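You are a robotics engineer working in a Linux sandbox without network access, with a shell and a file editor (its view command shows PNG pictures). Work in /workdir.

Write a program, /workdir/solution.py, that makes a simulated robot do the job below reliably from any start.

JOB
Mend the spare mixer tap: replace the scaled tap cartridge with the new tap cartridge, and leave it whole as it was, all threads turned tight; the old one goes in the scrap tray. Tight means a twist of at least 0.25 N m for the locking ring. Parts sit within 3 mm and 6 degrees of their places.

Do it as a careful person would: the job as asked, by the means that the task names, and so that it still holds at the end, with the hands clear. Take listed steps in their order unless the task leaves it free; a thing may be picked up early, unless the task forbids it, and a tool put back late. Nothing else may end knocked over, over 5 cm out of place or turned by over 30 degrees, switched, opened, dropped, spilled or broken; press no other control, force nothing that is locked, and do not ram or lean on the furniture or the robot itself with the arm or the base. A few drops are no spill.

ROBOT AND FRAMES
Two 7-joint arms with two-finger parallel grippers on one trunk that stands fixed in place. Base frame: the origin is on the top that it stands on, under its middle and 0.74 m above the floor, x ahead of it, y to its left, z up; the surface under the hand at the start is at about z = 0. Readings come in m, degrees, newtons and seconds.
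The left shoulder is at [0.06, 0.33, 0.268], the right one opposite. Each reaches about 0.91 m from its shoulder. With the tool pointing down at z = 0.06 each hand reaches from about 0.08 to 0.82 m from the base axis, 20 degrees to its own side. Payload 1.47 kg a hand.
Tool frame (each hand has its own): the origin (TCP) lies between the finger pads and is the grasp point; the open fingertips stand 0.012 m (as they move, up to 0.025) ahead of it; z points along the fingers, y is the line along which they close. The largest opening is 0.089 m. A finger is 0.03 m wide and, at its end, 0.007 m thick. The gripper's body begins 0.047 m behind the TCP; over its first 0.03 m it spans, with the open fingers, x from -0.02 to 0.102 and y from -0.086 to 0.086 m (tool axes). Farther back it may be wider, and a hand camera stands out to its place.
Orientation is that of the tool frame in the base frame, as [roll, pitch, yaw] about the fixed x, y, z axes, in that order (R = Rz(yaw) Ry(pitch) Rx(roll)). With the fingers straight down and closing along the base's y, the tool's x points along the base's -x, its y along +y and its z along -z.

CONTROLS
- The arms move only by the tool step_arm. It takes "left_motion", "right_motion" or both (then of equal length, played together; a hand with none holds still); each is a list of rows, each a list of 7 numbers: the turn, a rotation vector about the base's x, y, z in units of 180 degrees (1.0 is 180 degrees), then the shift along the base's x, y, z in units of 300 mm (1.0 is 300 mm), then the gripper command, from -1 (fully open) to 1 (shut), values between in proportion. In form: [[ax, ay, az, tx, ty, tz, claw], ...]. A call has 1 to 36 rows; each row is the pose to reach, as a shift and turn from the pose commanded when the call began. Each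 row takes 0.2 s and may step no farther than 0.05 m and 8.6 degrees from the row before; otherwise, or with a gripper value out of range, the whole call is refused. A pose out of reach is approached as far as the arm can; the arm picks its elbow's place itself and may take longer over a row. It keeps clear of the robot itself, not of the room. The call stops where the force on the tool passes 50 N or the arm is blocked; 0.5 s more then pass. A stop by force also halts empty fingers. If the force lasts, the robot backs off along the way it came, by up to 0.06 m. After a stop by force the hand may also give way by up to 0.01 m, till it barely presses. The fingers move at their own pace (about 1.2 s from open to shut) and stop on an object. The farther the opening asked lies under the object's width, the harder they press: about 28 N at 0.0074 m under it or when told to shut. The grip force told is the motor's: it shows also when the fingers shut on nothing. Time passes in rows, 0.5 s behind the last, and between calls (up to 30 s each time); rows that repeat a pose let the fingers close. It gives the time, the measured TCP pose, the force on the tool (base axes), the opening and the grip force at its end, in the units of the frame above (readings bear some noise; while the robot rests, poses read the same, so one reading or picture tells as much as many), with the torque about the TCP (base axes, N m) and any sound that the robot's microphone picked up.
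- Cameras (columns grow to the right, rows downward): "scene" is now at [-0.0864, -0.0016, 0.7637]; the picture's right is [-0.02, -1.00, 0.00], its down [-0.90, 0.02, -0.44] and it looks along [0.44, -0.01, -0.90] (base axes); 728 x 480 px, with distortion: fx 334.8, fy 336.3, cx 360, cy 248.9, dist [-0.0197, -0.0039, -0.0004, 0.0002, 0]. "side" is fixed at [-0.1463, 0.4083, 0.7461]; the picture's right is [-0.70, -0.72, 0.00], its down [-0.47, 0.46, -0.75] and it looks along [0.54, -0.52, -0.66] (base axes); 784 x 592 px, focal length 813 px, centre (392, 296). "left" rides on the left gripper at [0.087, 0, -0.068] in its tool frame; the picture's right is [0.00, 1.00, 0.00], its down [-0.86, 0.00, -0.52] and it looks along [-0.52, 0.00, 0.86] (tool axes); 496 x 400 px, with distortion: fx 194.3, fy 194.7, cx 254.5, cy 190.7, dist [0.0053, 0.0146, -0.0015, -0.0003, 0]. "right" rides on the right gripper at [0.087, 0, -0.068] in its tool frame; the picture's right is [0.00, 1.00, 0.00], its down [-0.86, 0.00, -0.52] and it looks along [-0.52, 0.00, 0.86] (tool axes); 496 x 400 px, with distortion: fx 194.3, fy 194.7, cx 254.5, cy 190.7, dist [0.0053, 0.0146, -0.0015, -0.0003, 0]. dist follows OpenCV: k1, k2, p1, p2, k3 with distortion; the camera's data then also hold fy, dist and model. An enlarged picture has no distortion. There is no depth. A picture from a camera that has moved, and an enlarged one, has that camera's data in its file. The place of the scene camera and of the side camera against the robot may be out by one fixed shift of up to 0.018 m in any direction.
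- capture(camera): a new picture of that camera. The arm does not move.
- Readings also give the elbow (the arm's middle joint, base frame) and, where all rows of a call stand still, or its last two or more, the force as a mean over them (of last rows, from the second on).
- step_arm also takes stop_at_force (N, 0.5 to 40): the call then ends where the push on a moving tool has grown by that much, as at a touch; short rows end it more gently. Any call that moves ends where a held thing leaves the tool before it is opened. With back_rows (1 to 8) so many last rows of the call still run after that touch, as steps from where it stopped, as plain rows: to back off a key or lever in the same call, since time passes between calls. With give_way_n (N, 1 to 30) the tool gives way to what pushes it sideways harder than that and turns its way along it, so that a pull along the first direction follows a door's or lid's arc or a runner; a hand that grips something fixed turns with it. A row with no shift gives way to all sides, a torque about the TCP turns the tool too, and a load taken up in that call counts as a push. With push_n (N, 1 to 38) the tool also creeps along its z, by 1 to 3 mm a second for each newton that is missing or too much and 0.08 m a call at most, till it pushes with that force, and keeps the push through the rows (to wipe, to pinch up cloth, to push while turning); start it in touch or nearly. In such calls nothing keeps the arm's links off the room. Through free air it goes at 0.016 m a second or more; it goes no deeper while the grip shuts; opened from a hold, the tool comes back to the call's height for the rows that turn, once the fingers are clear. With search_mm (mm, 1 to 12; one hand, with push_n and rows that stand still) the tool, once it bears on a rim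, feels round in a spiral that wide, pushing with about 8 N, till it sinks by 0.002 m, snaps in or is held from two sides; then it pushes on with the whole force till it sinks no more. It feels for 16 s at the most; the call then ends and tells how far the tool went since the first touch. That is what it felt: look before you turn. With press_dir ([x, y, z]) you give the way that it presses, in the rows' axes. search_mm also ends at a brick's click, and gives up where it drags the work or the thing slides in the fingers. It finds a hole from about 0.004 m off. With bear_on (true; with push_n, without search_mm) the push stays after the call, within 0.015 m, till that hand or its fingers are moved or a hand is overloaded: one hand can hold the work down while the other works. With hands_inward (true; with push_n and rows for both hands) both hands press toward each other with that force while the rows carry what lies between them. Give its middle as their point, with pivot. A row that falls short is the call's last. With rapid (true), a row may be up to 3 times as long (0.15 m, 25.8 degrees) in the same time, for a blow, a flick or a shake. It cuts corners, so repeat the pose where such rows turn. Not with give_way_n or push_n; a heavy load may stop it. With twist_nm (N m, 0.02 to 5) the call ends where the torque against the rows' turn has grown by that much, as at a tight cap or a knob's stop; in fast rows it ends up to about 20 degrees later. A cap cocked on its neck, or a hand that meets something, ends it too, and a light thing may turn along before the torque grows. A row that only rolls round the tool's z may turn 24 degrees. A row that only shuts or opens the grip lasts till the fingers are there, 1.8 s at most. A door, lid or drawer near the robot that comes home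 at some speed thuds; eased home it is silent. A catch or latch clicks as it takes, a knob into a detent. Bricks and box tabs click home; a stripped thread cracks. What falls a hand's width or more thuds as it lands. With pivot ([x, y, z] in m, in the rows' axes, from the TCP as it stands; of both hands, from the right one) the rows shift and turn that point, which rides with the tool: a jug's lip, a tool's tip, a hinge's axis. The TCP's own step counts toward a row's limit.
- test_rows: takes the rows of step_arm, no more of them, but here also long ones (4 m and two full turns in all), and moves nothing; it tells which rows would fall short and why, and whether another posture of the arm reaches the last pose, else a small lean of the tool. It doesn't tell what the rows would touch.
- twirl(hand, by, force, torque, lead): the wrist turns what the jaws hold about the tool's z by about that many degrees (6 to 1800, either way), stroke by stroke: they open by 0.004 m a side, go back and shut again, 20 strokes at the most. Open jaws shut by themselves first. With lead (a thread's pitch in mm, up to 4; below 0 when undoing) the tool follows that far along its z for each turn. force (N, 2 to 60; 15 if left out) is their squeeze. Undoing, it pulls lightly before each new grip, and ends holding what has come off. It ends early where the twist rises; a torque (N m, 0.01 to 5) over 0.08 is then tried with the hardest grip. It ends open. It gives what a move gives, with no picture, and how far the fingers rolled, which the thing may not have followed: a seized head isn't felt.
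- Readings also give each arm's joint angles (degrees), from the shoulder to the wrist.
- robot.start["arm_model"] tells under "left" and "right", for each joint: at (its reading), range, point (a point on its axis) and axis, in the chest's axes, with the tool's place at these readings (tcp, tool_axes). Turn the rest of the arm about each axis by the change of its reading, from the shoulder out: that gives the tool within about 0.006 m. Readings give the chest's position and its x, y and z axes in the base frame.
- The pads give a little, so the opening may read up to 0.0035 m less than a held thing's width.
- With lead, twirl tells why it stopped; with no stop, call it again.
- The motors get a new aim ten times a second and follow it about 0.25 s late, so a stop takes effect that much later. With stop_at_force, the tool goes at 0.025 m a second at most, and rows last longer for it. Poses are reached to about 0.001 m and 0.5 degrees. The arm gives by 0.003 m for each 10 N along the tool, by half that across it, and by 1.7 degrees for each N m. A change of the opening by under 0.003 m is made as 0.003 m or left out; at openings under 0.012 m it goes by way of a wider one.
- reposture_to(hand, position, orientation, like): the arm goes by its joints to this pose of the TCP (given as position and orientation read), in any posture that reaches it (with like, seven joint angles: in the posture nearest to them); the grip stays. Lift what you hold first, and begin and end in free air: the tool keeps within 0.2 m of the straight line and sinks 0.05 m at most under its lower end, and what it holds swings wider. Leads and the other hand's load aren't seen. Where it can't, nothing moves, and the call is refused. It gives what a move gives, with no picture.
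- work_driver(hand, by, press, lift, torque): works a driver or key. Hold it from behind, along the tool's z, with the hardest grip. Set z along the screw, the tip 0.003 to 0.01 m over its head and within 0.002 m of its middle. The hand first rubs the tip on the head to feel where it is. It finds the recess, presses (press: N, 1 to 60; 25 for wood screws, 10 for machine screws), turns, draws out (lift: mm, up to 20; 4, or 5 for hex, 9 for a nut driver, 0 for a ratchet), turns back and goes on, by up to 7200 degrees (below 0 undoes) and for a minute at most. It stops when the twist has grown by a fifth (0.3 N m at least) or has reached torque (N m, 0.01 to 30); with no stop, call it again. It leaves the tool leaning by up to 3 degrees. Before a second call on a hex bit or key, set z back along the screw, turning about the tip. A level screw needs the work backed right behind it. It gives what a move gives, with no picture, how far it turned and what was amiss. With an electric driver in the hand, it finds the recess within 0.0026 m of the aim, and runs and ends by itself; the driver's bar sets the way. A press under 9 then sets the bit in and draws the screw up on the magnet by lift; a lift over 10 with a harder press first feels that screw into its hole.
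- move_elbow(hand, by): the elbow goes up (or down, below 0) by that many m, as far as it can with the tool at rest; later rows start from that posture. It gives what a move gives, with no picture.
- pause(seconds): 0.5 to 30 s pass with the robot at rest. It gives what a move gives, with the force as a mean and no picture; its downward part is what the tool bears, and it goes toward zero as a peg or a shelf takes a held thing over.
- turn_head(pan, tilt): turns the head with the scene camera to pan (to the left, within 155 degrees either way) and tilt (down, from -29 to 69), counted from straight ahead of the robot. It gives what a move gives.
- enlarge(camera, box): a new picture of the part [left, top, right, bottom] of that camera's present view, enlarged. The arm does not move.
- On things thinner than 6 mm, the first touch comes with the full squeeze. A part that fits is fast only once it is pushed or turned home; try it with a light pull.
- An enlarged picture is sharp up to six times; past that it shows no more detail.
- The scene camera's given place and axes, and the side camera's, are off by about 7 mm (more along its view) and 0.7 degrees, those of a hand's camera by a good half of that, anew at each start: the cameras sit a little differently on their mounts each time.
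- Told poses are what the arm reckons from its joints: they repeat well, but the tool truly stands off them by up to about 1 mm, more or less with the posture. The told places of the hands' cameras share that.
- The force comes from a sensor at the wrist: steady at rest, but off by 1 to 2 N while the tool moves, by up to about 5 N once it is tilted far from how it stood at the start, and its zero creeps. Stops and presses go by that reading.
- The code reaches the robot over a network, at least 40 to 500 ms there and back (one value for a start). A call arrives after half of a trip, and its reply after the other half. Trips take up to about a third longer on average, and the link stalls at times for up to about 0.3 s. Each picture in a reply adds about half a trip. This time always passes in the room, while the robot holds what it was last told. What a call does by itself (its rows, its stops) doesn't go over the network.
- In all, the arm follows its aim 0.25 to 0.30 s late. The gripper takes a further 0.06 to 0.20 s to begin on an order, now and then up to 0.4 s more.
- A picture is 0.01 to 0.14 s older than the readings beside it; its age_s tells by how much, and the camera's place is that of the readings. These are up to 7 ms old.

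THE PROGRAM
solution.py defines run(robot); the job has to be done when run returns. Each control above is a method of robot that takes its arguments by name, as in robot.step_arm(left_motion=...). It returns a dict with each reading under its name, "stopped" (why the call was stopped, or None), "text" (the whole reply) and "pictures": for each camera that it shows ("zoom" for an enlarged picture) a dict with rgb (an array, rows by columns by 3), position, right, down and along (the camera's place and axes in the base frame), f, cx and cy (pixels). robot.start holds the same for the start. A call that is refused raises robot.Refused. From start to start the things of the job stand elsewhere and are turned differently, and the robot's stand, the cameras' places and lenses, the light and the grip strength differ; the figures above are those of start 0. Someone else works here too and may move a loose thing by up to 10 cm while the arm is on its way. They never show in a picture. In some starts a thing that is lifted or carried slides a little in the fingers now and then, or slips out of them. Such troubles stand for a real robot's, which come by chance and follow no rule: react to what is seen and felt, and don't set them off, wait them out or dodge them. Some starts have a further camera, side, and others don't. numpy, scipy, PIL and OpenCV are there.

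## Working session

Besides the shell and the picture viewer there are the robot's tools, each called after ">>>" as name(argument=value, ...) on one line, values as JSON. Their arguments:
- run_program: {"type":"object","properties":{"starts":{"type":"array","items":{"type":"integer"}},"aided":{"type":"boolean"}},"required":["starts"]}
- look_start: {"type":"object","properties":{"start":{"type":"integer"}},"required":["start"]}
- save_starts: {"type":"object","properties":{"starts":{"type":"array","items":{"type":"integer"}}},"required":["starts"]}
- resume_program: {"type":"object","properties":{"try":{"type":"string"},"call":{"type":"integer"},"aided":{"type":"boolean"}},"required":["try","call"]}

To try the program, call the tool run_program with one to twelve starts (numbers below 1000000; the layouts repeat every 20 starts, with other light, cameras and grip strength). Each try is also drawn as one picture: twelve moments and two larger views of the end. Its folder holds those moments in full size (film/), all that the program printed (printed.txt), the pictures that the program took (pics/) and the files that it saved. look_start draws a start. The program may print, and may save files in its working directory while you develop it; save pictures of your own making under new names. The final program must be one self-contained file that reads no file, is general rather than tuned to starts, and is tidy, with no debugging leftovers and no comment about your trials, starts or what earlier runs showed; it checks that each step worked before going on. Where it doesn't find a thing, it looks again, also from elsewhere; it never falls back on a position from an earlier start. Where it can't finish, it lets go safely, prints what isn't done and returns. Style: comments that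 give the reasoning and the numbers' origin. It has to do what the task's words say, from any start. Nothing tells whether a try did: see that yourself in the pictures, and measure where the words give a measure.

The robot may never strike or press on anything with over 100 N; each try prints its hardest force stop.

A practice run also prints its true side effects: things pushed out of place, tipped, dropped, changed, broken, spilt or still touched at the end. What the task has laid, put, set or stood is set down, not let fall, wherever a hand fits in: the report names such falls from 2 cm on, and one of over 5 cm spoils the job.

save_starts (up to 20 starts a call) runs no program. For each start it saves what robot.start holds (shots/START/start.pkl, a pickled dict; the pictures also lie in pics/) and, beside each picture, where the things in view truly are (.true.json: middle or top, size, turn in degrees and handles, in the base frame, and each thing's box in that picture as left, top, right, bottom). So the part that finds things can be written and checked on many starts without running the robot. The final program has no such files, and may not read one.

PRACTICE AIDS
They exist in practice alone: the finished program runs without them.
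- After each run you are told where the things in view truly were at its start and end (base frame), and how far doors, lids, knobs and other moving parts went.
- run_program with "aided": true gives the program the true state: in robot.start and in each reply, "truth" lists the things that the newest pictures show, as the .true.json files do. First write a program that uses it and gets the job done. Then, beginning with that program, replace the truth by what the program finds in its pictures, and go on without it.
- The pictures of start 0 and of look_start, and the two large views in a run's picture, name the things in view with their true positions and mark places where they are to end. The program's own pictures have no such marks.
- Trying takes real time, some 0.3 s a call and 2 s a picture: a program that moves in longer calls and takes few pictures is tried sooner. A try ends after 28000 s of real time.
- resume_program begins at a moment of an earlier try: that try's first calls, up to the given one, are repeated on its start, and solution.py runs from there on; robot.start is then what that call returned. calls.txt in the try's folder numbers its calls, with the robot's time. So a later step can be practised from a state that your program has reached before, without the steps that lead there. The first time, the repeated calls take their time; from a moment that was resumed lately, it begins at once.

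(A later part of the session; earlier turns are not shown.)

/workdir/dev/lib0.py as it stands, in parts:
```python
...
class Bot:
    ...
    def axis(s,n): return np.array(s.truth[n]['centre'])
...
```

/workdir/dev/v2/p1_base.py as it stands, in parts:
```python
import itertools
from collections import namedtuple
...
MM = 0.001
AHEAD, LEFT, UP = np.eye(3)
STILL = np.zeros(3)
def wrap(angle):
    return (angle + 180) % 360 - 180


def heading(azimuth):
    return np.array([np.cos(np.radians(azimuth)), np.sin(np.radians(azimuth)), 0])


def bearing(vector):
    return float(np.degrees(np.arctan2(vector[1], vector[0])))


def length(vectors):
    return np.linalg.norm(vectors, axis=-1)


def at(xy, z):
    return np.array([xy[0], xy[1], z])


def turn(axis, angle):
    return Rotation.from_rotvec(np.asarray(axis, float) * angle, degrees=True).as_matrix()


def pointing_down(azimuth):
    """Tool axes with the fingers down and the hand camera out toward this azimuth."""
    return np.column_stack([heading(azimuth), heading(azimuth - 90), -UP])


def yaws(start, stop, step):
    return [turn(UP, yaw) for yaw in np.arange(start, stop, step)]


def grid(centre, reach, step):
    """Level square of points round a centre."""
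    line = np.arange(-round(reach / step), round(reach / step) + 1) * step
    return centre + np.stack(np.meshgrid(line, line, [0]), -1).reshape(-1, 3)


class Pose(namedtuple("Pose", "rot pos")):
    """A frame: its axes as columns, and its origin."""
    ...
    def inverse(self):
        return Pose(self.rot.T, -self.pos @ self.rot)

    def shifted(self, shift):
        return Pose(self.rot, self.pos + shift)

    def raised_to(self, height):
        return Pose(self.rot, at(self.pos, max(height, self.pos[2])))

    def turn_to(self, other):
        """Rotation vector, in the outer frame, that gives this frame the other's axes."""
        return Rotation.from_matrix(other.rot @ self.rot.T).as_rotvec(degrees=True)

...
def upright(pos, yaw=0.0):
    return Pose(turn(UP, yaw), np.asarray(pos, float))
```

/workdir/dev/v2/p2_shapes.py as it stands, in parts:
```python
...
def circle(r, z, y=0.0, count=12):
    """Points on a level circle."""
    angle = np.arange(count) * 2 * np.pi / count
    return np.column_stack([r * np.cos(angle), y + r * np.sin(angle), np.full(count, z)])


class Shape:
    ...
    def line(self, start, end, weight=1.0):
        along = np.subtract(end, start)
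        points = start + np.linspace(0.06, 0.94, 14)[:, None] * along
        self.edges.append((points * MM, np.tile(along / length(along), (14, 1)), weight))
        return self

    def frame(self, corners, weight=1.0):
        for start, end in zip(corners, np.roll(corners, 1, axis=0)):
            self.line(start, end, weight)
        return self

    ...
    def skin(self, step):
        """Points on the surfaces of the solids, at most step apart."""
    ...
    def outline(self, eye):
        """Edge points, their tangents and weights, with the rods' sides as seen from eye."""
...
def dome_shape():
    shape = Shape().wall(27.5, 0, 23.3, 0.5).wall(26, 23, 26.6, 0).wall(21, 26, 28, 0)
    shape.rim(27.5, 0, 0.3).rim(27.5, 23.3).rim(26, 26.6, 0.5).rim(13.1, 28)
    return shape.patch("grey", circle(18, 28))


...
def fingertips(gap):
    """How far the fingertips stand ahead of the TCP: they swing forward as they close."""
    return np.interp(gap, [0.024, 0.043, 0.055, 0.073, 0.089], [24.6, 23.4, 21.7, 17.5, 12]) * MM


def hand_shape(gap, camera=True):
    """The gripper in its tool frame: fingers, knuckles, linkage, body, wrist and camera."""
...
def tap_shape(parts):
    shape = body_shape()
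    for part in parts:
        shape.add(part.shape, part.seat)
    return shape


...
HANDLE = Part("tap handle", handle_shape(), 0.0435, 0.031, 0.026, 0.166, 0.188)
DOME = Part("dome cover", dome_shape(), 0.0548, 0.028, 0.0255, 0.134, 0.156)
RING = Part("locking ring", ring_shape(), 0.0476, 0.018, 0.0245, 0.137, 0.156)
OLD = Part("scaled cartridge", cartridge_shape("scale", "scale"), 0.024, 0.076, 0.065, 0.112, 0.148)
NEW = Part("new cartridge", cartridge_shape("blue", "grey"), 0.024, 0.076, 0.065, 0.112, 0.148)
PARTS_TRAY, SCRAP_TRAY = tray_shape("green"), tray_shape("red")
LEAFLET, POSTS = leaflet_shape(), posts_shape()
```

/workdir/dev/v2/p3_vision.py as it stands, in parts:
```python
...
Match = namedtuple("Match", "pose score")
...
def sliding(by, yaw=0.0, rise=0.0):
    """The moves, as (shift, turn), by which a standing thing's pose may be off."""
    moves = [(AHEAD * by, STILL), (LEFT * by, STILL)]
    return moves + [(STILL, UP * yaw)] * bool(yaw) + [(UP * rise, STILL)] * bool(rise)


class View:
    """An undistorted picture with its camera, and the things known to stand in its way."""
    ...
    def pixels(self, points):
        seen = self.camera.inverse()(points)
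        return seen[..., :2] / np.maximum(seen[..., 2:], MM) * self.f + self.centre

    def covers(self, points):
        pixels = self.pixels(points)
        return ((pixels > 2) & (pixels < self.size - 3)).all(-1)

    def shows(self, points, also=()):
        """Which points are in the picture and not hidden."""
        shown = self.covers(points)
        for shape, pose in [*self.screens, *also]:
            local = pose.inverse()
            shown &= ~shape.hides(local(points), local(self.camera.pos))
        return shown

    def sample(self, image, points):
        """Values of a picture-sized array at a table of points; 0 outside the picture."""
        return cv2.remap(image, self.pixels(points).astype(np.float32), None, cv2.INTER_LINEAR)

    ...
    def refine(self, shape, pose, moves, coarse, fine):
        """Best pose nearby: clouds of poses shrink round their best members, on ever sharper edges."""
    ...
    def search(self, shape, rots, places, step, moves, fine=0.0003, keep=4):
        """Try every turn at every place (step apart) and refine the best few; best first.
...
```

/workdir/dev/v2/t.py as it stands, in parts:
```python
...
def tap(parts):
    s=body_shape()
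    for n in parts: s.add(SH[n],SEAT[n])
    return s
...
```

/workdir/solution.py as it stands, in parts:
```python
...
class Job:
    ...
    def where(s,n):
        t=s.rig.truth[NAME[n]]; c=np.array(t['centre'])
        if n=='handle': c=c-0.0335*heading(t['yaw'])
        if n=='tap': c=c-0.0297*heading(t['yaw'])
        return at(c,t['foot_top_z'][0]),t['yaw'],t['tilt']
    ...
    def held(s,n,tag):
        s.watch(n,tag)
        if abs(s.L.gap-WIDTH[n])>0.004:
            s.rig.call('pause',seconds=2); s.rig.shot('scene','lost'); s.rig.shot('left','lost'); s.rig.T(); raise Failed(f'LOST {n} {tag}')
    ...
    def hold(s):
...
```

```bash
cd /workdir && sed -i 's/shape.rim(27.5, 0, 0.3).rim(27.5, 23.3).rim(26, 26.6, 0.5).rim(13.1, 28)/shape.rim(27.5, 0, 0.3).rim(27.5, 22.8, 0.5).rim(26.1, 26).rim(13.1, 27.6, 1.5)/; s/wall(27.5, 0, 23.3, 0.5).wall(26, 23, 26.6, 0).wall(21, 26, 28, 0)/wall(27.5, 0, 22.8, 0.5).wall(26, 22, 26, 0).wall(21, 25, 27.6, 0)/' dev/v2/p2_shapes.py && cat > dev/v2/p4_robot.py <<'E'

# --------------------------------------------------------------------- robot

OPEN = 0.089                                    # the largest finger gap
GIVE = np.array([0.15, 0.15, 0.3]) * MM         # how far a hand that points down gives, per newton


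class Rig:
    """The robot, with its latest readings and the sounds heard so far."""

    def __init__(self, robot):
        self.robot, self.readings, self.sounds = robot, robot.start, []

    def call(self, control, **arguments):
        reply = getattr(self.robot, control)(**arguments)
        if "left_position" in reply:
            self.readings = reply
        self.sounds += [line for line in reply["text"].splitlines() if line.startswith("heard")]
        return reply


class Hand:
    def __init__(self, rig, name):
        self.rig, self.name, self.side = rig, name, 1 if name == "left" else -1
        self.shoulder = np.array([0.06, 0.33 * self.side, 0.268])
        self.asked_gap = self.gap if self.read("finger_force") < 5 else 0.0
        self.tare()

    def read(self, what):
        return self.rig.readings[f"{self.name}_{what}"]

    @property
    def pose(self):
        rot = Rotation.from_euler("xyz", self.read("orientation"), degrees=True).as_matrix()
        return Pose(rot, np.array(self.read("position")))

    @property
    def gap(self):
        return self.read("finger_gap")

    def tare(self):
        """The wrist sensor's zero creeps, so it is taken anew just before each contact."""
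        self.zero = np.r_[self.read("contact_force"), self.read("wrist_torque")]

    @property
    def force(self):
        return self.read("contact_force") - self.zero[:3]

    @property
    def twist(self):
        return self.read("wrist_torque")[2] - self.zero[5]

    def row(self, shift, spin):
        claw = np.clip(1 - 2 * self.asked_gap / OPEN, -1, 1)
        return [float(value) for value in (*np.divide(spin, 180), *np.divide(shift, 0.3), claw)]

    def move(self, shift=STILL, spin=STILL, gap=None, step=0.035, rate=8, rest=0, **stops):
        """Shift and turn, step and rate to a row, then rest some rows. Tells why it stopped."""
        if gap is not None:
            self.asked_gap = gap
        count = int(np.clip(np.ceil(max(length(shift) / step, length(spin) / rate)), 1, 36 - rest))
        shares = np.minimum(np.arange(1, count + rest + 1) / count, 1)
        rows = [self.row(share * shift, share * spin) for share in shares]
        return self.rig.call("step_arm", **{self.name + "_motion": rows}, **stops)["stopped"]

    def go(self, pose, **how):
        return self.move(pose.pos - self.pose.pos, self.pose.turn_to(pose), **how)

    def is_at(self, pose, within=0.4 * MM):
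        return length(pose.pos - self.pose.pos) < within and length(self.pose.turn_to(pose)) < 0.35

    def settle(self, pose):
        """Work off the last millimetre, which a long move leaves."""
        for _ in range(3):
            if not self.is_at(pose):
                self.go(pose, rest=1)

    def yield_and_feed(self, rise):
        """Go up or down a little, and sideways as far as the work pushes the hand."""
        self.move(at(np.clip(self.force, -8, 8) * GIVE, rise), rest=2)
        return self.force[2]

    def load(self, push=0.0):
        """Move till the hand presses down with this force, and with none sideways."""
        for _ in range(6):
            excess = self.force - UP * push
            if length(excess) < 4:
                return
            self.move(np.clip(excess, -14, 14) * GIVE, rest=2)

    def azimuth(self, pos):
        return bearing(pos - self.shoulder)

    def roll(self, pose):
        """The last joint's angle at a pose, give or take the elbow's swing."""
        return wrap(pose.yaw - self.azimuth(pose.pos))

    def route(self, start, end, least=1):
        """Poses along a straight line, turning the way round that the last joint allows."""
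        first = self.azimuth(start.pos) + self.side * self.read("joint angles")[6]
        first += wrap(start.yaw - first)
        sweep = self.azimuth(end.pos) + self.roll(end) - first
        shares = np.linspace(0, 1, max(least, int(abs(sweep) // 170) + 1) + 1)[1:]
        return [Pose(turn(UP, sweep * (share - 1)) @ end.rot, start.pos + share * (end.pos - start.pos))
                for share in shares]

    def stretch(self, pose):
        """Distance from the shoulder to the wrist: the arm spans 0.18 to 0.64 m.

        In the arm model the wrist lies 0.247 m behind the TCP and 0.076 m off the tool's axis.
        """
        wrist = pose.inverse()(self.shoulder) + UP * 0.247
        return np.hypot(length(wrist[:2]) - 0.076, wrist[2])

    def reaches(self, poses):
        rows = [self.row(pose.pos - self.pose.pos, self.pose.turn_to(pose)) for pose in poses]
        return "every row is in reach" in self.rig.call("test_rows", **{self.name + "_motion": rows})["text"]


class Eyes:
    """Takes views with the scene camera and the left hand's camera."""

    def __init__(self, rig, hand):
        self.rig, self.hand = rig, hand
        self.wide = {name: rig.readings["pictures"][name] for name in ("scene", "left")}
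        self.mount = hand.pose.inverse() @ self.told(self.wide["left"])
        self.fix = upright(STILL)      # how the hand camera sits against its told pose

    @staticmethod
    def told(picture):
        axes = np.column_stack([picture["right"], picture["down"], picture["along"]])
        return Pose(Rotation.from_matrix(axes).as_matrix(), np.array(picture["position"]))

    def view(self, name, picture, rgb, screens):
        camera = self.told(picture) @ self.fix if name == "left" else self.told(picture)
        return View(name, rgb, picture["f"], (picture["cx"], picture["cy"]), camera, screens)

    def look(self, name, screens=()):
        picture = self.wide[name] = self.rig.call("capture", camera=name)["pictures"][name]
        plain = np.array([[picture["f"], 0, picture["cx"]], [0, picture["f"], picture["cy"]], [0, 0, 1]])
        lens = plain.copy()
        lens[1, 1] = picture.get("fy", picture["f"])
        bend = cv2.initUndistortRectifyMap(lens, np.array(picture.get("dist", np.zeros(5)), float), None,
                                           plain, picture["rgb"].shape[1::-1], cv2.CV_32FC1)
        rgb = cv2.remap(picture["rgb"], *bend, cv2.INTER_LINEAR, borderMode=cv2.BORDER_REPLICATE)
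        return self.view(name, picture, rgb, screens)

    def zoom(self, name, point, size, screens=()):
        """An enlarged view, about size metres high, round a point."""
        wide = self.wide[name]
        camera = self.hand.pose @ self.mount @ self.fix if name == "left" else self.told(wide)
        seen = camera.inverse()(point)
        scale, bounds = wide["f"] / max(seen[2], 0.05), np.array(wide["rgb"].shape[1::-1])
        half = bounds * np.clip(size * scale / bounds[1], 1 / 6, 0.9) / 2     # sharp up to six times
        middle = np.clip(seen[:2] * scale + (wide["cx"], wide["cy"]), half, bounds - half)
        box = [int(value) for value in (*(middle - half), *(middle + half))]
        picture = self.rig.call("enlarge", camera=name, box=box)["pictures"]["zoom"]
        return self.view(name, picture, picture["rgb"], screens)

    def calibrate(self, sightings):
        """Correct the hand camera's pose so that several (view, pose) of the fitted handle agree.

        The camera is out by about 4 mm and 0.4 degrees, far more than the parts' play allows.
        Gives the tap's pose and the misfit that is left.
        """
        marks = circle(20, 31, count=4) * MM

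        def fix(x):
            return Pose(Rotation.from_rotvec(x[3:6], degrees=True).as_matrix(), x[:3] * MM)

        def handle(x):
            return upright(at(x[6:8] * MM, HANDLE.seat), x[8])

        def misfits(x):
            errors = []
            for view, pose in sightings:
                seen = view.camera.inverse()(pose(marks))
                due = (view.camera @ self.fix.inverse() @ fix(x)).inverse()(handle(x)(marks))
                errors.append((due * seen[:, 2:] / due[:, 2:] - seen)[:, :2] / (0.1 * MM))
            return np.r_[np.ravel(errors), x[:3] / 4, x[3:6] / 0.4]
        first = sightings[0][1]
        result = least_squares(misfits, np.r_[np.zeros(6), first.pos[:2] / MM, first.yaw])
        self.fix = fix(result.x)
        return handle(result.x).shifted(-UP * HANDLE.seat), np.std(result.fun[:-6]) * 0.1 * MM


class Room:
    """Distances to the things around. Each counts as solid down to the table, so a hand that
    is clear at some pose is clear all the way up from there."""

    CELL, CORNER, COUNT = 0.005, np.array([0, -0.55, 0]), np.array([170, 260, 76])

    def __init__(self, things):
        tops = np.full(self.COUNT[:2], -1)
        for shape, pose in things:
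            x, y, z = self.cells(pose(shape.skin(0.8 * self.CELL)))
            np.maximum.at(tops, (x, y), z)
        self.distance = ndimage.distance_transform_edt(np.arange(self.COUNT[2]) > tops[..., None], self.CELL)

    def cells(self, points):
        return tuple(np.clip(np.rint((points - self.CORNER) / self.CELL).astype(int), 0, self.COUNT - 1).T)

    def clearance(self, points):
        return self.distance[self.cells(points)].min()

E
cat > dev/v2/p5_job.py <<'E'

# ----------------------------------------------------------------------- job

TRAVEL = 0.25           # TCP height at which a held part clears the tap
STAND_OFF = 0.065       # a part is looked at from this far behind its grip
SLACK = 0.018           # how much wider than a part the fingers open
TRAY_FLOOR, BLOCK_TOP = 0.004, 0.036
THREAD = 0.006          # length of the ring's thread; its pitch is 1.5 mm
STROKE = 240            # of the wrist's 350 degrees; turns the ring 1 mm along its thread


class Mishap(Exception):
    """A step went wrong; it may be tried again after a new look."""


class Failed(Exception):
    """The job cannot go on."""


class Job:
    """The left hand does the work. The right one holds the tap down while parts are pulled off."""

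    def __init__(self, robot):
        self.rig = Rig(robot)
        self.left, self.right = Hand(self.rig, "left"), Hand(self.rig, "right")
        self.eyes = Eyes(self.rig, self.left)
        self.tap = None                             # pose of the tap
        self.fitted = [OLD, RING, DOME, HANDLE]     # the parts on it, from the bottom up
        self.loose = {}                             # part -> pose, of those that stand about
        self.around = {POSTS: upright(STILL)}       # shape -> pose, of trays and leaflet
        self.held, self.in_hand = None, None        # the carried part, and its pose in the tool frame
        self.way_out = []                           # the right hand's way back from the spout
        self.bench = []                             # places on the table, away from its edges

    # ---- what is where

    def things(self, but=()):
        """(shape, pose) of all that is known to stand on the table."""
        things = [(shape, pose) for shape, pose in self.around.items() if shape not in but]
        things += [(part.shape, pose) for part, pose in self.loose.items() if part not in but]
        if self.tap and "tap" not in but:
            things.append((tap_shape([part for part in self.fitted if part not in but]), self.tap))
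        if "right" not in but:
            things.append((hand_shape(self.right.gap), self.right.pose))
        return things

    def screens(self, *but):
        """All that may hide the things named from a camera."""
        screens = self.things(but) + [(hand_shape(self.left.gap, camera=False), self.left.pose)]
        if self.held and self.held not in but:
            screens.append((self.held.shape, self.left.pose @ self.in_hand))
        return screens

    def floor(self, places):
        """Height of what a thing would stand on at these places."""
        heights = np.zeros(np.shape(places)[:-1])
        for tray in {PARTS_TRAY, SCRAP_TRAY} & set(self.around):
            inside = np.abs(self.around[tray].inverse()(places)[..., :2]).max(-1) < 0.1
            heights = np.where(inside, TRAY_FLOOR, heights)
        if self.tap:
            local = self.tap.inverse()(places)
            inside = (np.abs(local[..., 0] - 0.03) < 0.09) & (np.abs(local[..., 1]) < 0.06)
            heights = np.where(inside, BLOCK_TOP, heights)
        return heights

    def probe(self, gap):
        """Points on the left hand and what it carries, in the tool frame."""
        points = hand_shape(gap).skin(0.012)
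        return np.vstack([points, self.in_hand(self.held.shape.skin(0.01))]) if self.held else points

    # ---- moving about

    def grips(self, part):
        return abs(self.left.gap - part.width) < 0.004

    def steer(self, pose, **how):
        """Move the left hand where it should meet nothing."""
        stopped = self.left.go(pose, **how)
        if self.held and not self.grips(self.held):
            raise Mishap(f"the {self.held.name} left the fingers")
        if stopped:
            raise Mishap("the hand met something on its way")

    def rise(self, height=TRAVEL):
        if self.left.pose.pos[2] < height - 0.005:
            self.steer(self.left.pose.raised_to(height), step=0.015 if self.held else 0.03)

    def cross(self, pose, gap=None):
        """Go straight up, then across to above a pose, at the lowest height that clears all."""
        room, probe = Room(self.things()), self.probe(max(self.left.gap, gap or 0))
        for height in np.arange(TRAVEL, 0.38, 0.04):
            start, end = self.left.pose.raised_to(height), pose.raised_to(height)
            if min(room.clearance(way(probe)) for way in self.left.route(start, end, 30)) > 0.014:
                break
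        self.rise(height)
        for way in self.left.route(self.left.pose, end):
            self.steer(way, gap=gap)

    def travel(self, pose, gap=None):
        self.cross(pose, gap)
        if not self.left.is_at(pose, 0.002):
            self.steer(pose, step=0.025)

    def choose(self, options, gap, room):
        """Of (tool pose, cost) options take the cheapest that is clear and in reach; go above it."""
        probe, ranked = self.probe(gap), []
        for pose, cost in options:
            roll, stretch = abs(self.left.roll(pose)), self.left.stretch(pose)
            if roll < 155 and 0.18 < stretch < 0.64:
                clear = room.clearance(pose(probe))
                cramp = 20 * max(0, 0.025 - clear) + 3 * max(0, 0.24 - stretch, stretch - 0.59)
                if clear > 0.007:
                    ranked.append((cost + cramp + 0.0003 * roll, pose))
        ranked = [pose for _, pose in sorted(ranked, key=lambda entry: entry[0])]
        for _ in range(5):
            if not ranked:
                break
            pose = ranked[0]
            self.cross(pose, None if self.held else gap)
            if self.left.reaches([pose]):
                return pose
            ranked = [other for other in ranked
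                      if length(other.pos - pose.pos) > 0.03 or length(other.turn_to(pose)) > 25]
        raise Mishap("no pose for the hand is both clear and in reach")

    def hover(self, point, height, roll=0):
        """Bring the hand over a point, or as near to that as the arm reaches."""
        azimuth = self.left.azimuth(point)
        out = np.clip(length((point - self.left.shoulder)[:2]), 0.25, 0.62)
        pose = Pose(pointing_down(azimuth + roll), at(self.left.shoulder + heading(azimuth) * out, height))
        self.travel(pose)
        self.left.move(rest=1)      # a picture is a little older than its pose

    def park(self, hand):
        """Out to the side, above the leaflet's top and out of the scene camera's way."""
        place = np.array([0.33, 0.45 * hand.side, 0.36])
        pose = Pose(pointing_down(hand.azimuth(place) - 110 * hand.side), place)
        if not hand.is_at(pose, 0.01):
            start = hand.pose.raised_to(0.33)
            if any(hand.go(way) for way in [start, *hand.route(start, pose)]):
                raise Mishap(f"the {hand.name} hand met something on its way out")

    # ---- finding things

    def outlooks(self, near, but):
        """Wide views: from over the place where a thing was last known, then from the head,
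        then from over the whole table."""
        for roll in (-100, 100, 0) if near is not None else ():
            self.hover(near, 0.3, roll)
            yield self.eyes.look("left", self.screens(*but)), grid(at(near, 0), 0.17, 0.006)
        table = grid(np.array([0.4, 0.05, 0]), 0.6, 0.006)
        table = table[np.abs(table[:, 0] - 0.4) < 0.33]
        for pan in (0, 25):
            yield self.overview(pan, but), table
        for y, roll in itertools.product((0.35, 0.1, -0.15), (-100, 100)):
            self.hover(np.array([0.35, y, 0]), 0.33, roll)
            yield self.eyes.look("left", self.screens(*but)), grid(np.array([0.35, y, 0]), 0.25, 0.006)

    def overview(self, pan, but=()):
        self.let_tap_go()
        self.park(self.left)
        self.park(self.right)
        if length(np.subtract(self.rig.readings["head pan, tilt"], (pan, 62))) > 1:
            self.rig.call("turn_head", pan=pan, tilt=62)
        return self.eyes.look("scene", self.screens(*but))

    def seek(self, shapes, rots, near, but, least, spacing=1, on_top=False):
        """Pose of a standing thing, which may have any of these shapes; None if it is not found.

        What a wide view suggests counts only once an enlarged view bears it out.
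        """
        yaw = 5 * (len(rots) > 1)
        for view, places in self.outlooks(near, but):
            step = 0.006 * spacing
            places = places[(np.rint((places - places[0]) / 0.006) % spacing == 0).all(-1)]
            places = places + UP * self.floor(places)[:, None] * on_top
            hints = [(match, shape) for shape in shapes
                     for match in view.search(shape, rots, places, step, sliding(step / 2, yaw), 0.0015, 8)]
            for hint, shape in sorted(hints, key=lambda entry: -entry[0].score)[:3]:
                if hint.score > 0.12:
                    size = max(1.3 * shape.extent, 0.12)
                    close = self.eyes.zoom(view.name, hint.pose(shape.middle), size, self.screens(*but))
                    match = close.refine(shape, hint.pose, sliding(0.002, yaw / 2), 0.002, size / 250)
                    if match.score > least:
                        return match.pose
        return None

    def find_tap(self, unsure=None):
        """Find the tap wherever it stands; the part named may or may not be on it."""
        shapes = [tap_shape(self.fitted)]
        if unsure:
            rest = [part for part in self.fitted if part is not unsure]
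            shapes = [tap_shape(rest), tap_shape(rest + [unsure])]
        if self.tap:
            pose = self.seek(shapes, yaws(self.tap.yaw - 40, self.tap.yaw + 41, 10), self.tap.pos, ["tap"], 0.25)
        else:
            pose = self.seek(shapes, yaws(0, 360, 10), None, ["tap"], 0.25, spacing=2)
        if not pose:
            raise Failed("the tap was not found")
        self.tap = pose

    def find_loose(self, part, near):
        rots = yaws(0, 360, 15 if part is HANDLE else 360)
        pose = self.seek([part.shape], rots, near, [part], 0.35, on_top=True)
        if not pose:
            raise Failed(f"the {part.name} was not found")
        self.loose[part] = pose

    def measure_tap(self, without=None):
        """Measure the tap's axis from where the hand is."""
        parts = [part for part in self.fitted if part is not without]
        view = self.eyes.zoom("left", at(self.tap.pos, 0.14), 0.13, self.screens("tap"))
        if without:
            view.screens.append((without.shape, self.tap.shifted(UP * without.seat)))
        places = grid(self.tap.pos, 0.01, 0.002)
        match = view.search(tap_shape(parts), [self.tap.rot], places, 0.002, sliding(0.001))[0]
        if match.score < 0.28:
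            raise Mishap("the tap is not where it was")
        self.tap = match.pose
        return view

    def measure_spout(self):
        """Measure which way the tap points, from the long edges of its block and spout."""
        view = self.eyes.zoom("left", self.tap(np.array([0.03, 0, 0.08])), 0.25, self.screens("tap"))
        match = view.refine(tap_shape(self.fitted), self.tap, sliding(0.001, 3), 0.002, 0.0007)
        if match.score < 0.25:
            raise Mishap("the tap is not where it was")
        self.tap = Pose(match.pose.rot, self.tap.pos)

    def measure_on_tap(self, part):
        """Match of a part on the tap's axis, at whatever height it sits."""
        view = self.measure_tap(without=part)
        view.screens = self.screens(part)
        places = self.tap.pos + UP * np.arange(part.seat - 0.002, part.entry + 0.003, 0.001)[:, None]
        moves, rots = [(UP * 0.001, STILL)], [self.tap.rot]
        if part is HANDLE:
            moves, rots = moves + [(STILL, UP * 5)], yaws(self.tap.yaw, self.tap.yaw + 360, 10)
        return view.search(part.shape, rots, places, 0.002, moves)[0]

    def measure_loose(self, part, pose):
        """Measure a standing part from where the hand is."""
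        view = self.eyes.zoom("left", pose(part.shape.middle), 0.12, self.screens(part))
        rots = yaws(pose.yaw - 20, pose.yaw + 21, 10) if part is HANDLE else [pose.rot]
        places = grid(at(pose.pos, self.floor(pose.pos)), 0.02, 0.0025)
        match = view.search(part.shape, rots, places, 0.0025, sliding(0.0012, 5 * (part is HANDLE)))[0]
        if match.score < 0.35:
            raise Mishap(f"the {part.name} is not where it was")
        self.loose[part] = match.pose
        return match.pose

    def measure_in_hand(self):
        """See how the carried part sits in the fingers: it may slide and tip between the pads."""
        part, tool = self.held, self.left.pose
        pose, (x, y, z) = tool @ self.in_hand, tool.rot.T
        view = self.eyes.zoom("left", pose(part.shape.middle), 0.11, self.screens(part))
        places = np.array([pose.pos + x * a + z * b for a in np.arange(-6, 7, 2) * MM
                           for b in np.arange(-12, 15, 2) * MM])
        moves = [(x * MM, STILL), (y * MM / 2, STILL), (z * MM, STILL), (STILL, y * 3)]
        moves += [(STILL, pose.rot[:, 2] * 3)] * (part is HANDLE)
        match = view.search(part.shape, [pose.rot], places, 0.002, moves, keep=3)[0]
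        if match.score < 0.3:
            raise Mishap(f"the {part.name} does not sit in the fingers as it should")
        # Less than this is within the measurement's own error, and the grip is the better guide.
        if length(match.pose.pos - pose.pos) > 1.5 * MM or length(match.pose.turn_to(pose)) > 1.8:
            centred = match.pose.shifted(-y * ((match.pose(UP * part.height / 2) - tool.pos) @ y))
            self.in_hand = tool.inverse() @ centred
        return tool @ self.in_hand

    def measure_tray(self, tray):
        """Measure a tray from where the hand is; look for it if it is not there."""
        pose = self.around[tray]
        view = self.eyes.look("left", self.screens(tray))
        match = view.search(tray, yaws(pose.yaw - 8, pose.yaw + 9, 4), grid(pose.pos, 0.03, 0.005), 0.005,
                            sliding(0.003, 2), 0.0015, 2)[0]
        pose = match.pose if match.score > 0.45 else self.seek([tray], yaws(0, 90, 8), pose.pos, [tray], 0.4, 2)
        if not pose:
            raise Failed("a tray was not found again")
        self.around[tray] = pose

    def map_bench(self):
        """Places at least 6 cm from where the table's own colour ends, as the head sees it."""
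        view = self.overview(0)
        places = grid(np.array([0.35, 0.25, 0]), 0.5, 0.01).reshape(101, 101, 3)
        hues = view.sample(view.hues(), places)
        shown = view.shows(places.reshape(-1, 3)).reshape(101, 101)
        bare = shown & (self.floor(places) == 0)
        wood = length(hues - np.median(hues[bare & (length(places - self.tap.pos) < 0.2)], axis=0)) < 0.13
        table = wood | ~bare & view.covers(places)
        table = ndimage.distance_transform_edt(ndimage.binary_closing(table, iterations=2), 0.01) > 0.06
        self.bench = places[table & (wood & bare | (self.floor(places) == TRAY_FLOOR))]

    def survey(self):
        for shape, rots in ((LEAFLET, yaws(-150, -29, 5)), (PARTS_TRAY, yaws(0, 90, 8)), (SCRAP_TRAY, yaws(0, 90, 8))):
            pose = self.seek([shape], rots, None, [shape], 0.35, spacing=3)
            if pose:
                self.around[shape] = pose
        if SCRAP_TRAY not in self.around:
            raise Failed("the scrap tray was not found")
        self.find_tap()
        self.find_loose(NEW, None)
        self.map_bench()

    def calibrate(self):
        """Look at the handle from five sides and heights: that gives the hand camera's true pose
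        and the tap's. The head camera is out by up to 2 cm, so the rest is measured anew too."""
        sightings, wides = [], []
        for roll, height in ((-130, 0.33), (-130, 0.235), (-45, 0.27), (45, 0.33), (130, 0.33)):
            pose = Pose(pointing_down(self.left.azimuth(self.tap.pos) + roll), at(self.tap.pos, height))
            self.travel(pose, OPEN)
            self.left.move(rest=2)
            handle, reach = self.tap.shifted(UP * HANDLE.seat), 0.015 if sightings else 0.04
            view = self.eyes.zoom("left", handle(UP * HANDLE.height), 0.06 + 2 * reach, self.screens("tap"))
            match = view.search(HANDLE.shape, yaws(handle.yaw - 8, handle.yaw + 9, 8), grid(handle.pos, reach, 0.003),
                                0.003, sliding(0.0015, 4, 0.004), 0.0002)[0]
            if match.score < 0.4:
                raise Mishap("the tap is not where it was")
            if not sightings:
                self.tap = upright(at(match.pose.pos, 0), match.pose.yaw)
            sightings.append((view, match.pose))
            if height > 0.3:
                wides.append((self.eyes.look("left"), self.eyes.mount.inverse(), self.left.pose))
        old_fix = self.eyes.fix
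        self.tap, misfit = self.eyes.calibrate(sightings)
        if misfit > 0.7 * MM:
            raise Mishap("the views of the tap do not agree")
        for thing in [shape for shape in self.around if shape is not POSTS] + [NEW]:
            places, shape = (self.loose, NEW.shape) if thing is NEW else (self.around, thing)
            best = Match(places[thing], 0.35)
            for view, _, tool in wides:
                view.camera = tool @ self.eyes.mount @ self.eyes.fix
                view.screens = self.things([thing]) + [(hand_shape(OPEN, camera=False), tool)]
                match = view.search(shape, [best.pose.rot], grid(places[thing].pos, 0.03, 0.005), 0.005,
                                    sliding(0.003, 0 if thing is NEW else 2), 0.0015, 2)[0]
                best = max(best, match, key=lambda entry: entry.score)
            places[thing] = best.pose

    # ---- the right hand

    def hold_tap(self):
        """Grip the spout from its end, leaning out of the left hand's way.

        The tap stands loose and weighs less than the pull that its parts need. The spout climbs
        at 12 degrees; 66 mm from the tap's axis its middle is 87 mm high.
        """
        if self.way_out:
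            return
        hand, spout = self.right, self.tap.yaw
        outward, sideways = heading(spout), heading(spout + 90)
        # The left hand watches from the side, in case the tap is moved meanwhile.
        watch = self.tap.pos - 0.19 * outward
        self.travel(Pose(pointing_down(spout + 180 if abs(self.left.roll(upright(watch, spout + 180))) < 150
                                       else spout + 130), at(watch, 0.3)))
        start = Pose(pointing_down(min(spout + 10, -70)), np.array([0.36, -0.2, 0.36]))
        for way in hand.route(hand.pose, start):
            hand.go(way, gap=0.045)
        room, probe = Room(self.things(["tap", "right"])), hand_shape(0.045).skin(0.012)
        leans = [(46, 26), (46, 35), (45, 45), (42, 60), (39, 60)]
        back = [(46, -35), (46, -25)]       # toward the robot: better for a spout that points ahead
        for tilt, side in back + leans if spout > -65 else leans + back:
            rot = turn(turn(sideways, -12) @ outward, -side) @ turn(sideways, tilt) @ pointing_down(spout)
            grip = Pose(rot, at(self.tap.pos, 0.087) + 0.066 * outward - 0.008 * rot[:, 2])
            before = grip.shifted(-0.05 * rot[:, 2])
            away = UP + 0.35 * outward + sideways * np.sign(side) * max(0, abs(side) - 28) / 55
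            way = [before.shifted(0.16 * away), before.shifted(0.08 * away), before, grip]
            if (min(room.clearance(pose(probe)) for pose in way) > 0.007
                    and hand.reaches(way + [grip.shifted(-0.008 * UP)])):
                break
        else:
            raise Failed("the right hand cannot reach the spout")
        self.way_out = [way[0]]
        hand.go(way[0])
        self.measure_spout()
        self.way_out = [before, way[0]]
        if hand.go(before, step=0.025) or hand.go(grip, step=0.005, stop_at_force=6):
            self.let_tap_go()
            raise Mishap("the right hand met something on its way to the spout")
        hand.settle(grip)
        hand.tare()
        hand.move(gap=0)
        if abs(hand.gap - 0.0228) > 0.004:
            self.let_tap_go()
            raise Mishap("the right hand missed the spout")

    def let_tap_go(self):
        if self.way_out:
            if self.right.asked_gap == 0:
                self.right.load(0)
                self.right.move(gap=0.045)
            for pose in self.way_out:
                self.right.go(pose, step=0.02)
            self.way_out = []
            self.park(self.right)

    # ---- gripping and letting go

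    def grips_on(self, part, pose, azimuths):
        """Tool poses that grip a standing part from above."""
        return [Pose(pointing_down(azimuth), pose.pos + UP * part.grip) for azimuth in azimuths]

    def azimuths(self, part, pose):
        """The fingers must pass the handle's lever; the other parts are round."""
        if part is HANDLE:
            return [pose.yaw + off for off in (0, 180, 15, -15, 165, 195)]
        return np.arange(0, 360, 15)

    def close_on(self, part, grip):
        """Come down round a part from the stand-off, feeling for anything in the way, and grip."""
        self.left.settle(grip.shifted(-STAND_OFF * grip.rot[:, 2]))
        self.steer(grip, step=0.005, stop_at_force=6)
        self.left.settle(grip)
        self.left.tare()
        self.left.move(gap=0)
        if not self.grips(part):
            raise Mishap(f"the fingers missed the {part.name}")

    def grip_on_tap(self, part, roll=None):
        """Grip the top part on the tap. Gives how far it sits above its seat."""
        seat = self.tap.shifted(UP * part.seat)
        azimuths = self.azimuths(part, seat) if roll is None else [self.left.azimuth(seat.pos) + roll]
        options = [(grip, 0.0005 * length(self.left.pose.turn_to(grip))) for grip in self.grips_on(part, seat, azimuths)]
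        grip = self.choose(options, part.width + SLACK, Room(self.things(["tap", "right"])))
        self.steer(grip.raised_to(TRAVEL), rest=1)
        match = self.measure_on_tap(part)
        if match.score < 0.3:
            raise Mishap(f"the {part.name} is not on the tap")
        proud = match.pose.pos[2] - part.seat
        proud *= proud > 1.5 * MM
        pose = Pose(match.pose.rot, at(self.tap.pos, part.seat + proud))
        grip = Pose(pose.rot @ seat.rot.T @ grip.rot, pose.pos + UP * part.grip)
        self.steer(grip.shifted(UP * STAND_OFF))
        self.close_on(part, grip)
        self.in_hand = self.left.pose.inverse() @ pose
        return proud

    def pick_up(self, part):
        """Grip a part that stands on the table or in a tray, and lift it."""
        pose = self.loose[part]
        options = [(grip, 0.0) for grip in self.grips_on(part, pose, self.azimuths(part, pose))]
        if part is HANDLE:      # the wrist must be able to turn the lever over the spout later
            later = [self.left.roll(self.tap @ pose.inverse() @ grip) for grip, _ in options]
            options = [(grip, 0.0005 * abs(roll) + (abs(roll) > 150)) for (grip, _), roll in zip(options, later)]
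        grip = self.choose(options, part.width + SLACK, Room(self.things([part])))
        self.steer(grip.shifted(-STAND_OFF * grip.rot[:, 2]), step=0.025, rest=1)
        seen = self.measure_loose(part, pose)
        if length(seen.pos - pose.pos) > 0.012:
            return self.pick_up(part)       # what was clear there need not be clear here
        self.close_on(part, seen @ pose.inverse() @ grip)
        self.held, self.in_hand = part, self.left.pose.inverse() @ self.loose.pop(part)
        self.rise()

    def let_go(self, part):
        """Take the load off, open, and draw back along the fingers."""
        self.left.load(0)
        self.held = None
        self.left.move(gap=part.width + SLACK)
        self.steer(self.left.pose.shifted(-STAND_OFF * self.left.pose.rot[:, 2]), step=0.02, rest=1)

    def set_down(self, places, costs):
        """Stand the carried part at the best of these places, and see that it stands."""
        part = self.held
        self.measure_in_hand()
        tools = [upright(STILL, yaw) @ self.in_hand.inverse() for yaw in np.arange(0, 360, 30)]
        options = [(tool.shifted(at(place, floor)), cost)
                   for place, floor, cost in zip(places, self.floor(places), costs) for tool in tools]
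        tool = self.choose(options, part.width + SLACK, Room(self.things()))
        pose = tool @ self.in_hand
        # A part may have slid a centimetre on the way, so the last 2 cm are felt for.
        self.steer(tool.shifted(UP * 0.02), step=0.025, rest=2)
        self.left.tare()
        touched = self.left.move(-UP * 0.032, step=0.002, stop_at_force=3)
        if not self.grips(part):
            raise Mishap(f"the {part.name} left the fingers")
        if not touched or abs(self.measure_in_hand().pos[2] - pose.pos[2]) > 0.004:
            self.bench = self.bench[length((self.bench - pose.pos)[:, :2]) > 0.06]
            raise Mishap(f"the {part.name} did not come down on a level top")
        self.loose[part] = pose
        self.let_go(part)
        self.measure_loose(part, pose)

    def set_aside(self):
        """Stand the carried part near the tap, where the arm is at ease and neighbours leave room."""
        places = self.bench[length((self.bench - self.left.shoulder)[:, :2]) > 0.3]
        places = places[(places[:, 0] > 0.12) & (length((places - self.tap.pos)[:, :2]) > 0.14)]
        if SCRAP_TRAY in self.around:
            places = places[length(places - self.around[SCRAP_TRAY].pos) > 0.2]
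        for pose in self.loose.values():
            places = places[length((places - pose.pos)[:, :2]) > 0.1]
        costs = length(places - self.tap.pos)
        nearest = np.argsort(costs)[:900]
        self.set_down(places[nearest], costs[nearest])

    # ---- taking the tap apart

    def pull(self, part):
        """Draw a pushed-on part off, with the tap borne down by 22 N against the pull."""
        self.right.load(22)
        start, way = self.left.pose.pos[2], 0.038 if part is OLD else 0.004
        for _ in range(40):
            risen = self.left.pose.pos[2] - start
            if risen > way and self.left.force[2] > -2.5:
                return
            if self.left.force[2] < -42 or not self.grips(part):
                break
            self.left.yield_and_feed(0.002 if risen < 0.002 else 0.004)
        raise Mishap(f"the {part.name} did not come off")

    def regrip_ring(self, roll, proud):
        """Let go of the ring, roll the wrist back, and grip it again, centred on the tap's axis."""
        grip = Pose(pointing_down(self.left.azimuth(self.tap.pos) + roll),
                    at(self.tap.pos, RING.seat + RING.grip + proud))
        self.left.move(gap=RING.width + 0.012)
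        back = self.left.route(self.left.pose, grip, 8)
        self.left.move(spin=sum(a.turn_to(b)[2] for a, b in zip([self.left.pose] + back, back)) * UP, rate=20)
        self.left.go(grip, rest=1)
        self.left.tare()
        self.left.move(gap=0)
        if not self.grips(RING):
            raise Mishap("the fingers missed the locking ring")
        self.in_hand = self.left.pose.inverse() @ self.tap.shifted(UP * (RING.seat + proud))

    def unscrew(self, proud):
        """Undo the ring stroke by stroke, until a light tug lifts it."""
        self.right.load(8)
        for stroke in range(10):
            # The first stroke is slower: it has to break the ring loose.
            if self.left.move(UP * MM, UP * STROKE, rate=16 if stroke else 8):
                raise Mishap("the locking ring would not turn")
            proud = min(proud + MM, THREAD)
            if proud > THREAD - 1.5 * MM:
                height = self.left.pose.pos[2]
                self.left.move(UP * 0.0035, rest=2)
                if self.left.pose.pos[2] - height > 0.002 and self.left.force[2] > -4:
                    return
                self.left.move(-UP * 0.0035)
            self.regrip_ring(-STROKE / 2, proud)
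        raise Mishap("the locking ring did not come off")

    def detach(self, part):
        self.hold_tap()
        if part is RING:
            self.unscrew(self.grip_on_tap(part, -STROKE / 2))
        else:
            self.grip_on_tap(part)
            self.pull(part)
        self.held = part
        self.fitted.remove(part)
        self.rise()

    def take_off(self, part):
        if part in self.fitted:
            self.detach(part)
        if self.held:
            self.set_aside()

    def scrap(self, part):
        """Stand the old cartridge well inside the scrap tray, and see both there."""
        if part in self.fitted:
            self.detach(part)
        self.let_tap_go()
        if not self.held and not self.in_scrap(part):
            self.pick_up(part)
        if self.held:
            self.hover(self.around[SCRAP_TRAY].pos, TRAVEL, 90)
            self.measure_tray(SCRAP_TRAY)
            places = grid(STILL, 0.06, 0.01)
            self.set_down(self.around[SCRAP_TRAY](places), length(places))
        self.hover(self.loose[part].pos, TRAVEL, self.left.roll(self.left.pose))
        self.measure_tray(SCRAP_TRAY)
        if not self.in_scrap(part):
            raise Mishap("the old cartridge is not in the scrap tray")

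    def in_scrap(self, part):
        middle = self.around[SCRAP_TRAY].inverse()(self.loose[part](part.shape.middle))
        return np.abs(middle[:2]).max() < 0.075

    # ---- putting it together

    def bring(self, part):
        """Bring the carried part straight over the tap's axis, just short of touching."""
        yaw = self.tap.yaw
        if part is not HANDLE:      # the ring arrives with the wrist wound up for its first stroke
            azimuth = self.left.azimuth(self.tap.pos) + (STROKE / 2 if part is RING else 0)
            yaw = azimuth - self.in_hand.inverse().yaw
        tool = upright(self.tap.pos, yaw) @ self.in_hand.inverse()
        # Seen from straight above, the part hides the tap.
        aside = tool.rot[:, 1] * np.sign(tool.rot[:, 1] @ (self.left.shoulder - tool.pos))
        self.travel(tool.shifted(0.06 * aside).raised_to(TRAVEL))
        self.left.move(rest=1)
        self.measure_tap()
        if part is HANDLE:
            self.measure_spout()
            yaw = self.tap.yaw
        self.steer((upright(self.tap.pos, yaw) @ self.in_hand.inverse()).raised_to(TRAVEL), rest=1)
        self.measure_in_hand()
        tool = upright(at(self.tap.pos, part.entry + 0.004), yaw) @ self.in_hand.inverse()
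        self.left.settle(tool.raised_to(TRAVEL))
        self.steer(tool, step=0.005, stop_at_force=4)
        self.left.move(rest=2)
        self.left.tare()

    def push(self, part, most):
        """Feed the gripped part down, giving way sideways, until it takes this force."""
        for _ in range(50):
            if self.left.yield_and_feed(-0.002) > most:
                return
            if not self.grips(part):
                raise Mishap(f"the {part.name} left the fingers")
            # By now the pads slide over the part, and the fingertips are about to meet the tap.
            if self.left.pose.pos[2] < part.seat + part.grip - 0.003:
                return

    def start_thread(self):
        """Lower the ring onto its thread. Its hole may catch on the cartridge; a twist frees it."""
        for _ in range(4):
            self.push(RING, 5)
            if self.measure_in_hand().pos[2] < RING.seat + THREAD + 0.003:
                return
            self.left.move(spin=UP * 15)
            self.left.move(spin=-UP * 15)
            self.left.yield_and_feed(MM)
        raise Mishap("the locking ring did not come down to its thread")

    def screw(self, proud):
        """Run the ring down stroke by stroke, and tighten it."""
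        for _ in range(12):
            self.regrip_ring(STROKE / 2, proud)
            # Near the seat it turns slowly, since a stop takes effect a quarter second late.
            pieces = 2 if proud < 2.5 * MM else 1
            for _ in range(pieces):
                if self.left.move(-UP * MM / pieces, -UP * STROKE / pieces, rate=8 / pieces, twist_nm=0.2):
                    if self.tighten():
                        return
                    break
            proud = max(proud - MM, 0)
        raise Mishap("the locking ring did not come tight")

    def tighten(self):
        """Turn on in small steps until the twist is well over the 0.25 N m asked for.

        The pads slip at about 0.5 N m, which spares the thread, and single readings scatter by
        0.2 N m while they do. So several must be high.
        """
        twists = []
        for _ in range(12):
            self.left.move(spin=-UP * 2.5, rest=2)
            twists.append(self.left.twist)
            self.rig.call("pause", seconds=0.5)
            twists.append(self.left.twist)
            if np.sum(np.array(twists) > 0.42) >= 2:
                return True
        return np.sum(np.array(twists) > 0.3) >= 4

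    def press(self, part):
        """Press a part home with the fingertips, which can push harder than the pads can hold.

        On the dome they stand either side of the cartridge. Push fits take up to about 35 N.
        """
        gap = 0.03 if part is DOME else 0.014
        top = Pose(pointing_down(self.left.pose.yaw), at(self.tap.pos, part.seat + part.height + fingertips(gap)))
        self.left.move(gap=gap)
        self.left.settle(top.shifted(UP * 0.03))
        self.left.tare()
        self.left.move(-UP * 0.036, step=0.003, stop_at_force=3)
        heard = len(self.rig.sounds)
        for _ in range(20):
            if self.left.yield_and_feed(-0.0015) > 40 or self.snapped(heard):
                break
        self.left.load(0)
        self.left.move(UP * 0.004)
        self.left.go(top.raised_to(TRAVEL), step=0.02, rest=1)

    def snapped(self, since):
        return any("snap" in sound or "click" in sound for sound in self.rig.sounds[since:])

    def put_on(self, part):
        """Fit a part, make it fast, and see that it sits at its place."""
        heard = len(self.rig.sounds)
        if part in self.fitted:
            self.let_tap_go()
            self.grip_on_tap(part, STROKE / 2 if part is RING else None)
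            self.held = part
        else:
            if not self.held:
                self.pick_up(part)
            self.let_tap_go()
            self.bring(part)
            self.fitted.append(part)
        if part is RING:
            self.start_thread()
            proud = np.clip((self.left.pose @ self.in_hand).pos[2] - RING.seat, 0, THREAD)
            self.left.load(0)
            self.held = None
            self.screw(proud)
        else:
            # The pads slide on the dome at 19 N and on the handle soon after; on the cartridge
            # the fingertips come to bear on its shoulder.
            self.push(part, {NEW: 36, DOME: 14, HANDLE: 20}[part])
        self.let_go(part)
        if part in (DOME, HANDLE) and not self.snapped(heard):
            self.press(part)
        self.left.move(gap=part.width + SLACK)
        self.check_seated(part)

    def check_seated(self, part):
        self.steer(self.left.pose.raised_to(TRAVEL), rest=1)
        match = self.measure_on_tap(part)
        if match.score < 0.3:
            raise Mishap(f"the {part.name} is not on the tap")
        if part is HANDLE:
            self.measure_spout()
        # Within the 3 mm and 6 degrees asked for, with room for the measurement's error.
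        if match.pose.pos[2] - part.seat > 0.002 or (part is HANDLE and abs(wrap(match.pose.yaw - self.tap.yaw)) > 4):
            self.detach(part)
            self.set_aside()
            raise Mishap(f"the {part.name} did not sit at its place")

    # ---- when a step goes wrong

    def regroup(self, part):
        """Get the hand clear, and find out anew where the tap and the part are."""
        self.rig.call("pause", seconds=2)       # what has fallen comes to rest
        last = self.loose[part].pos if part in self.loose else self.left.pose.pos
        if self.held and (not self.grips(self.held) or self.held in self.fitted):
            self.held = None
        if not self.held and self.left.asked_gap == 0:
            self.left.load(0)
            self.left.move(gap=max(part.width if part else 0, self.left.gap) + SLACK)
        self.left.move(UP * 0.004)
        self.rise()
        if self.held or not part:
            self.find_tap()
            return
        if length((last - self.tap.pos)[:2]) < 0.1 or part in self.fitted:
            self.find_tap(unsure=part)
            self.fitted = [other for other in self.fitted if other is not part] + [part]
            self.loose.pop(part, None)
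            self.hover(self.tap.pos, TRAVEL, self.left.roll(self.left.pose))
            if self.measure_on_tap(part).score > 0.3:
                return
            self.fitted.remove(part)
        self.loose.pop(part, None)
        self.find_loose(part, last)

    def insist(self, step, part=None):
        """Do a step; after a mishap look again and take it up from where things then are."""
        for attempt in range(6):
            try:
                if attempt:
                    self.regroup(part)
                return step(part) if part else step()
            except Mishap as mishap:
                reason = mishap
        raise Failed(reason)

    def wind_up(self):
        """Leave nothing in the hands, and both of them clear of the work."""
        def empty_left():
            if self.held and self.grips(self.held) and self.held not in self.fitted:
                self.rise()
                self.set_aside()
            self.held = None
            if self.left.asked_gap == 0:
                self.left.load(0)
                self.left.move(gap=min(self.left.gap + SLACK, OPEN))
        for action in (empty_left, self.rise, self.let_tap_go, lambda: self.park(self.left)):
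            try:
                action()
            except (Mishap, Failed, self.rig.robot.Refused) as error:
                print(f"While clearing away: {error}.")

    def steps(self):
        """(what it achieves, action) in order."""
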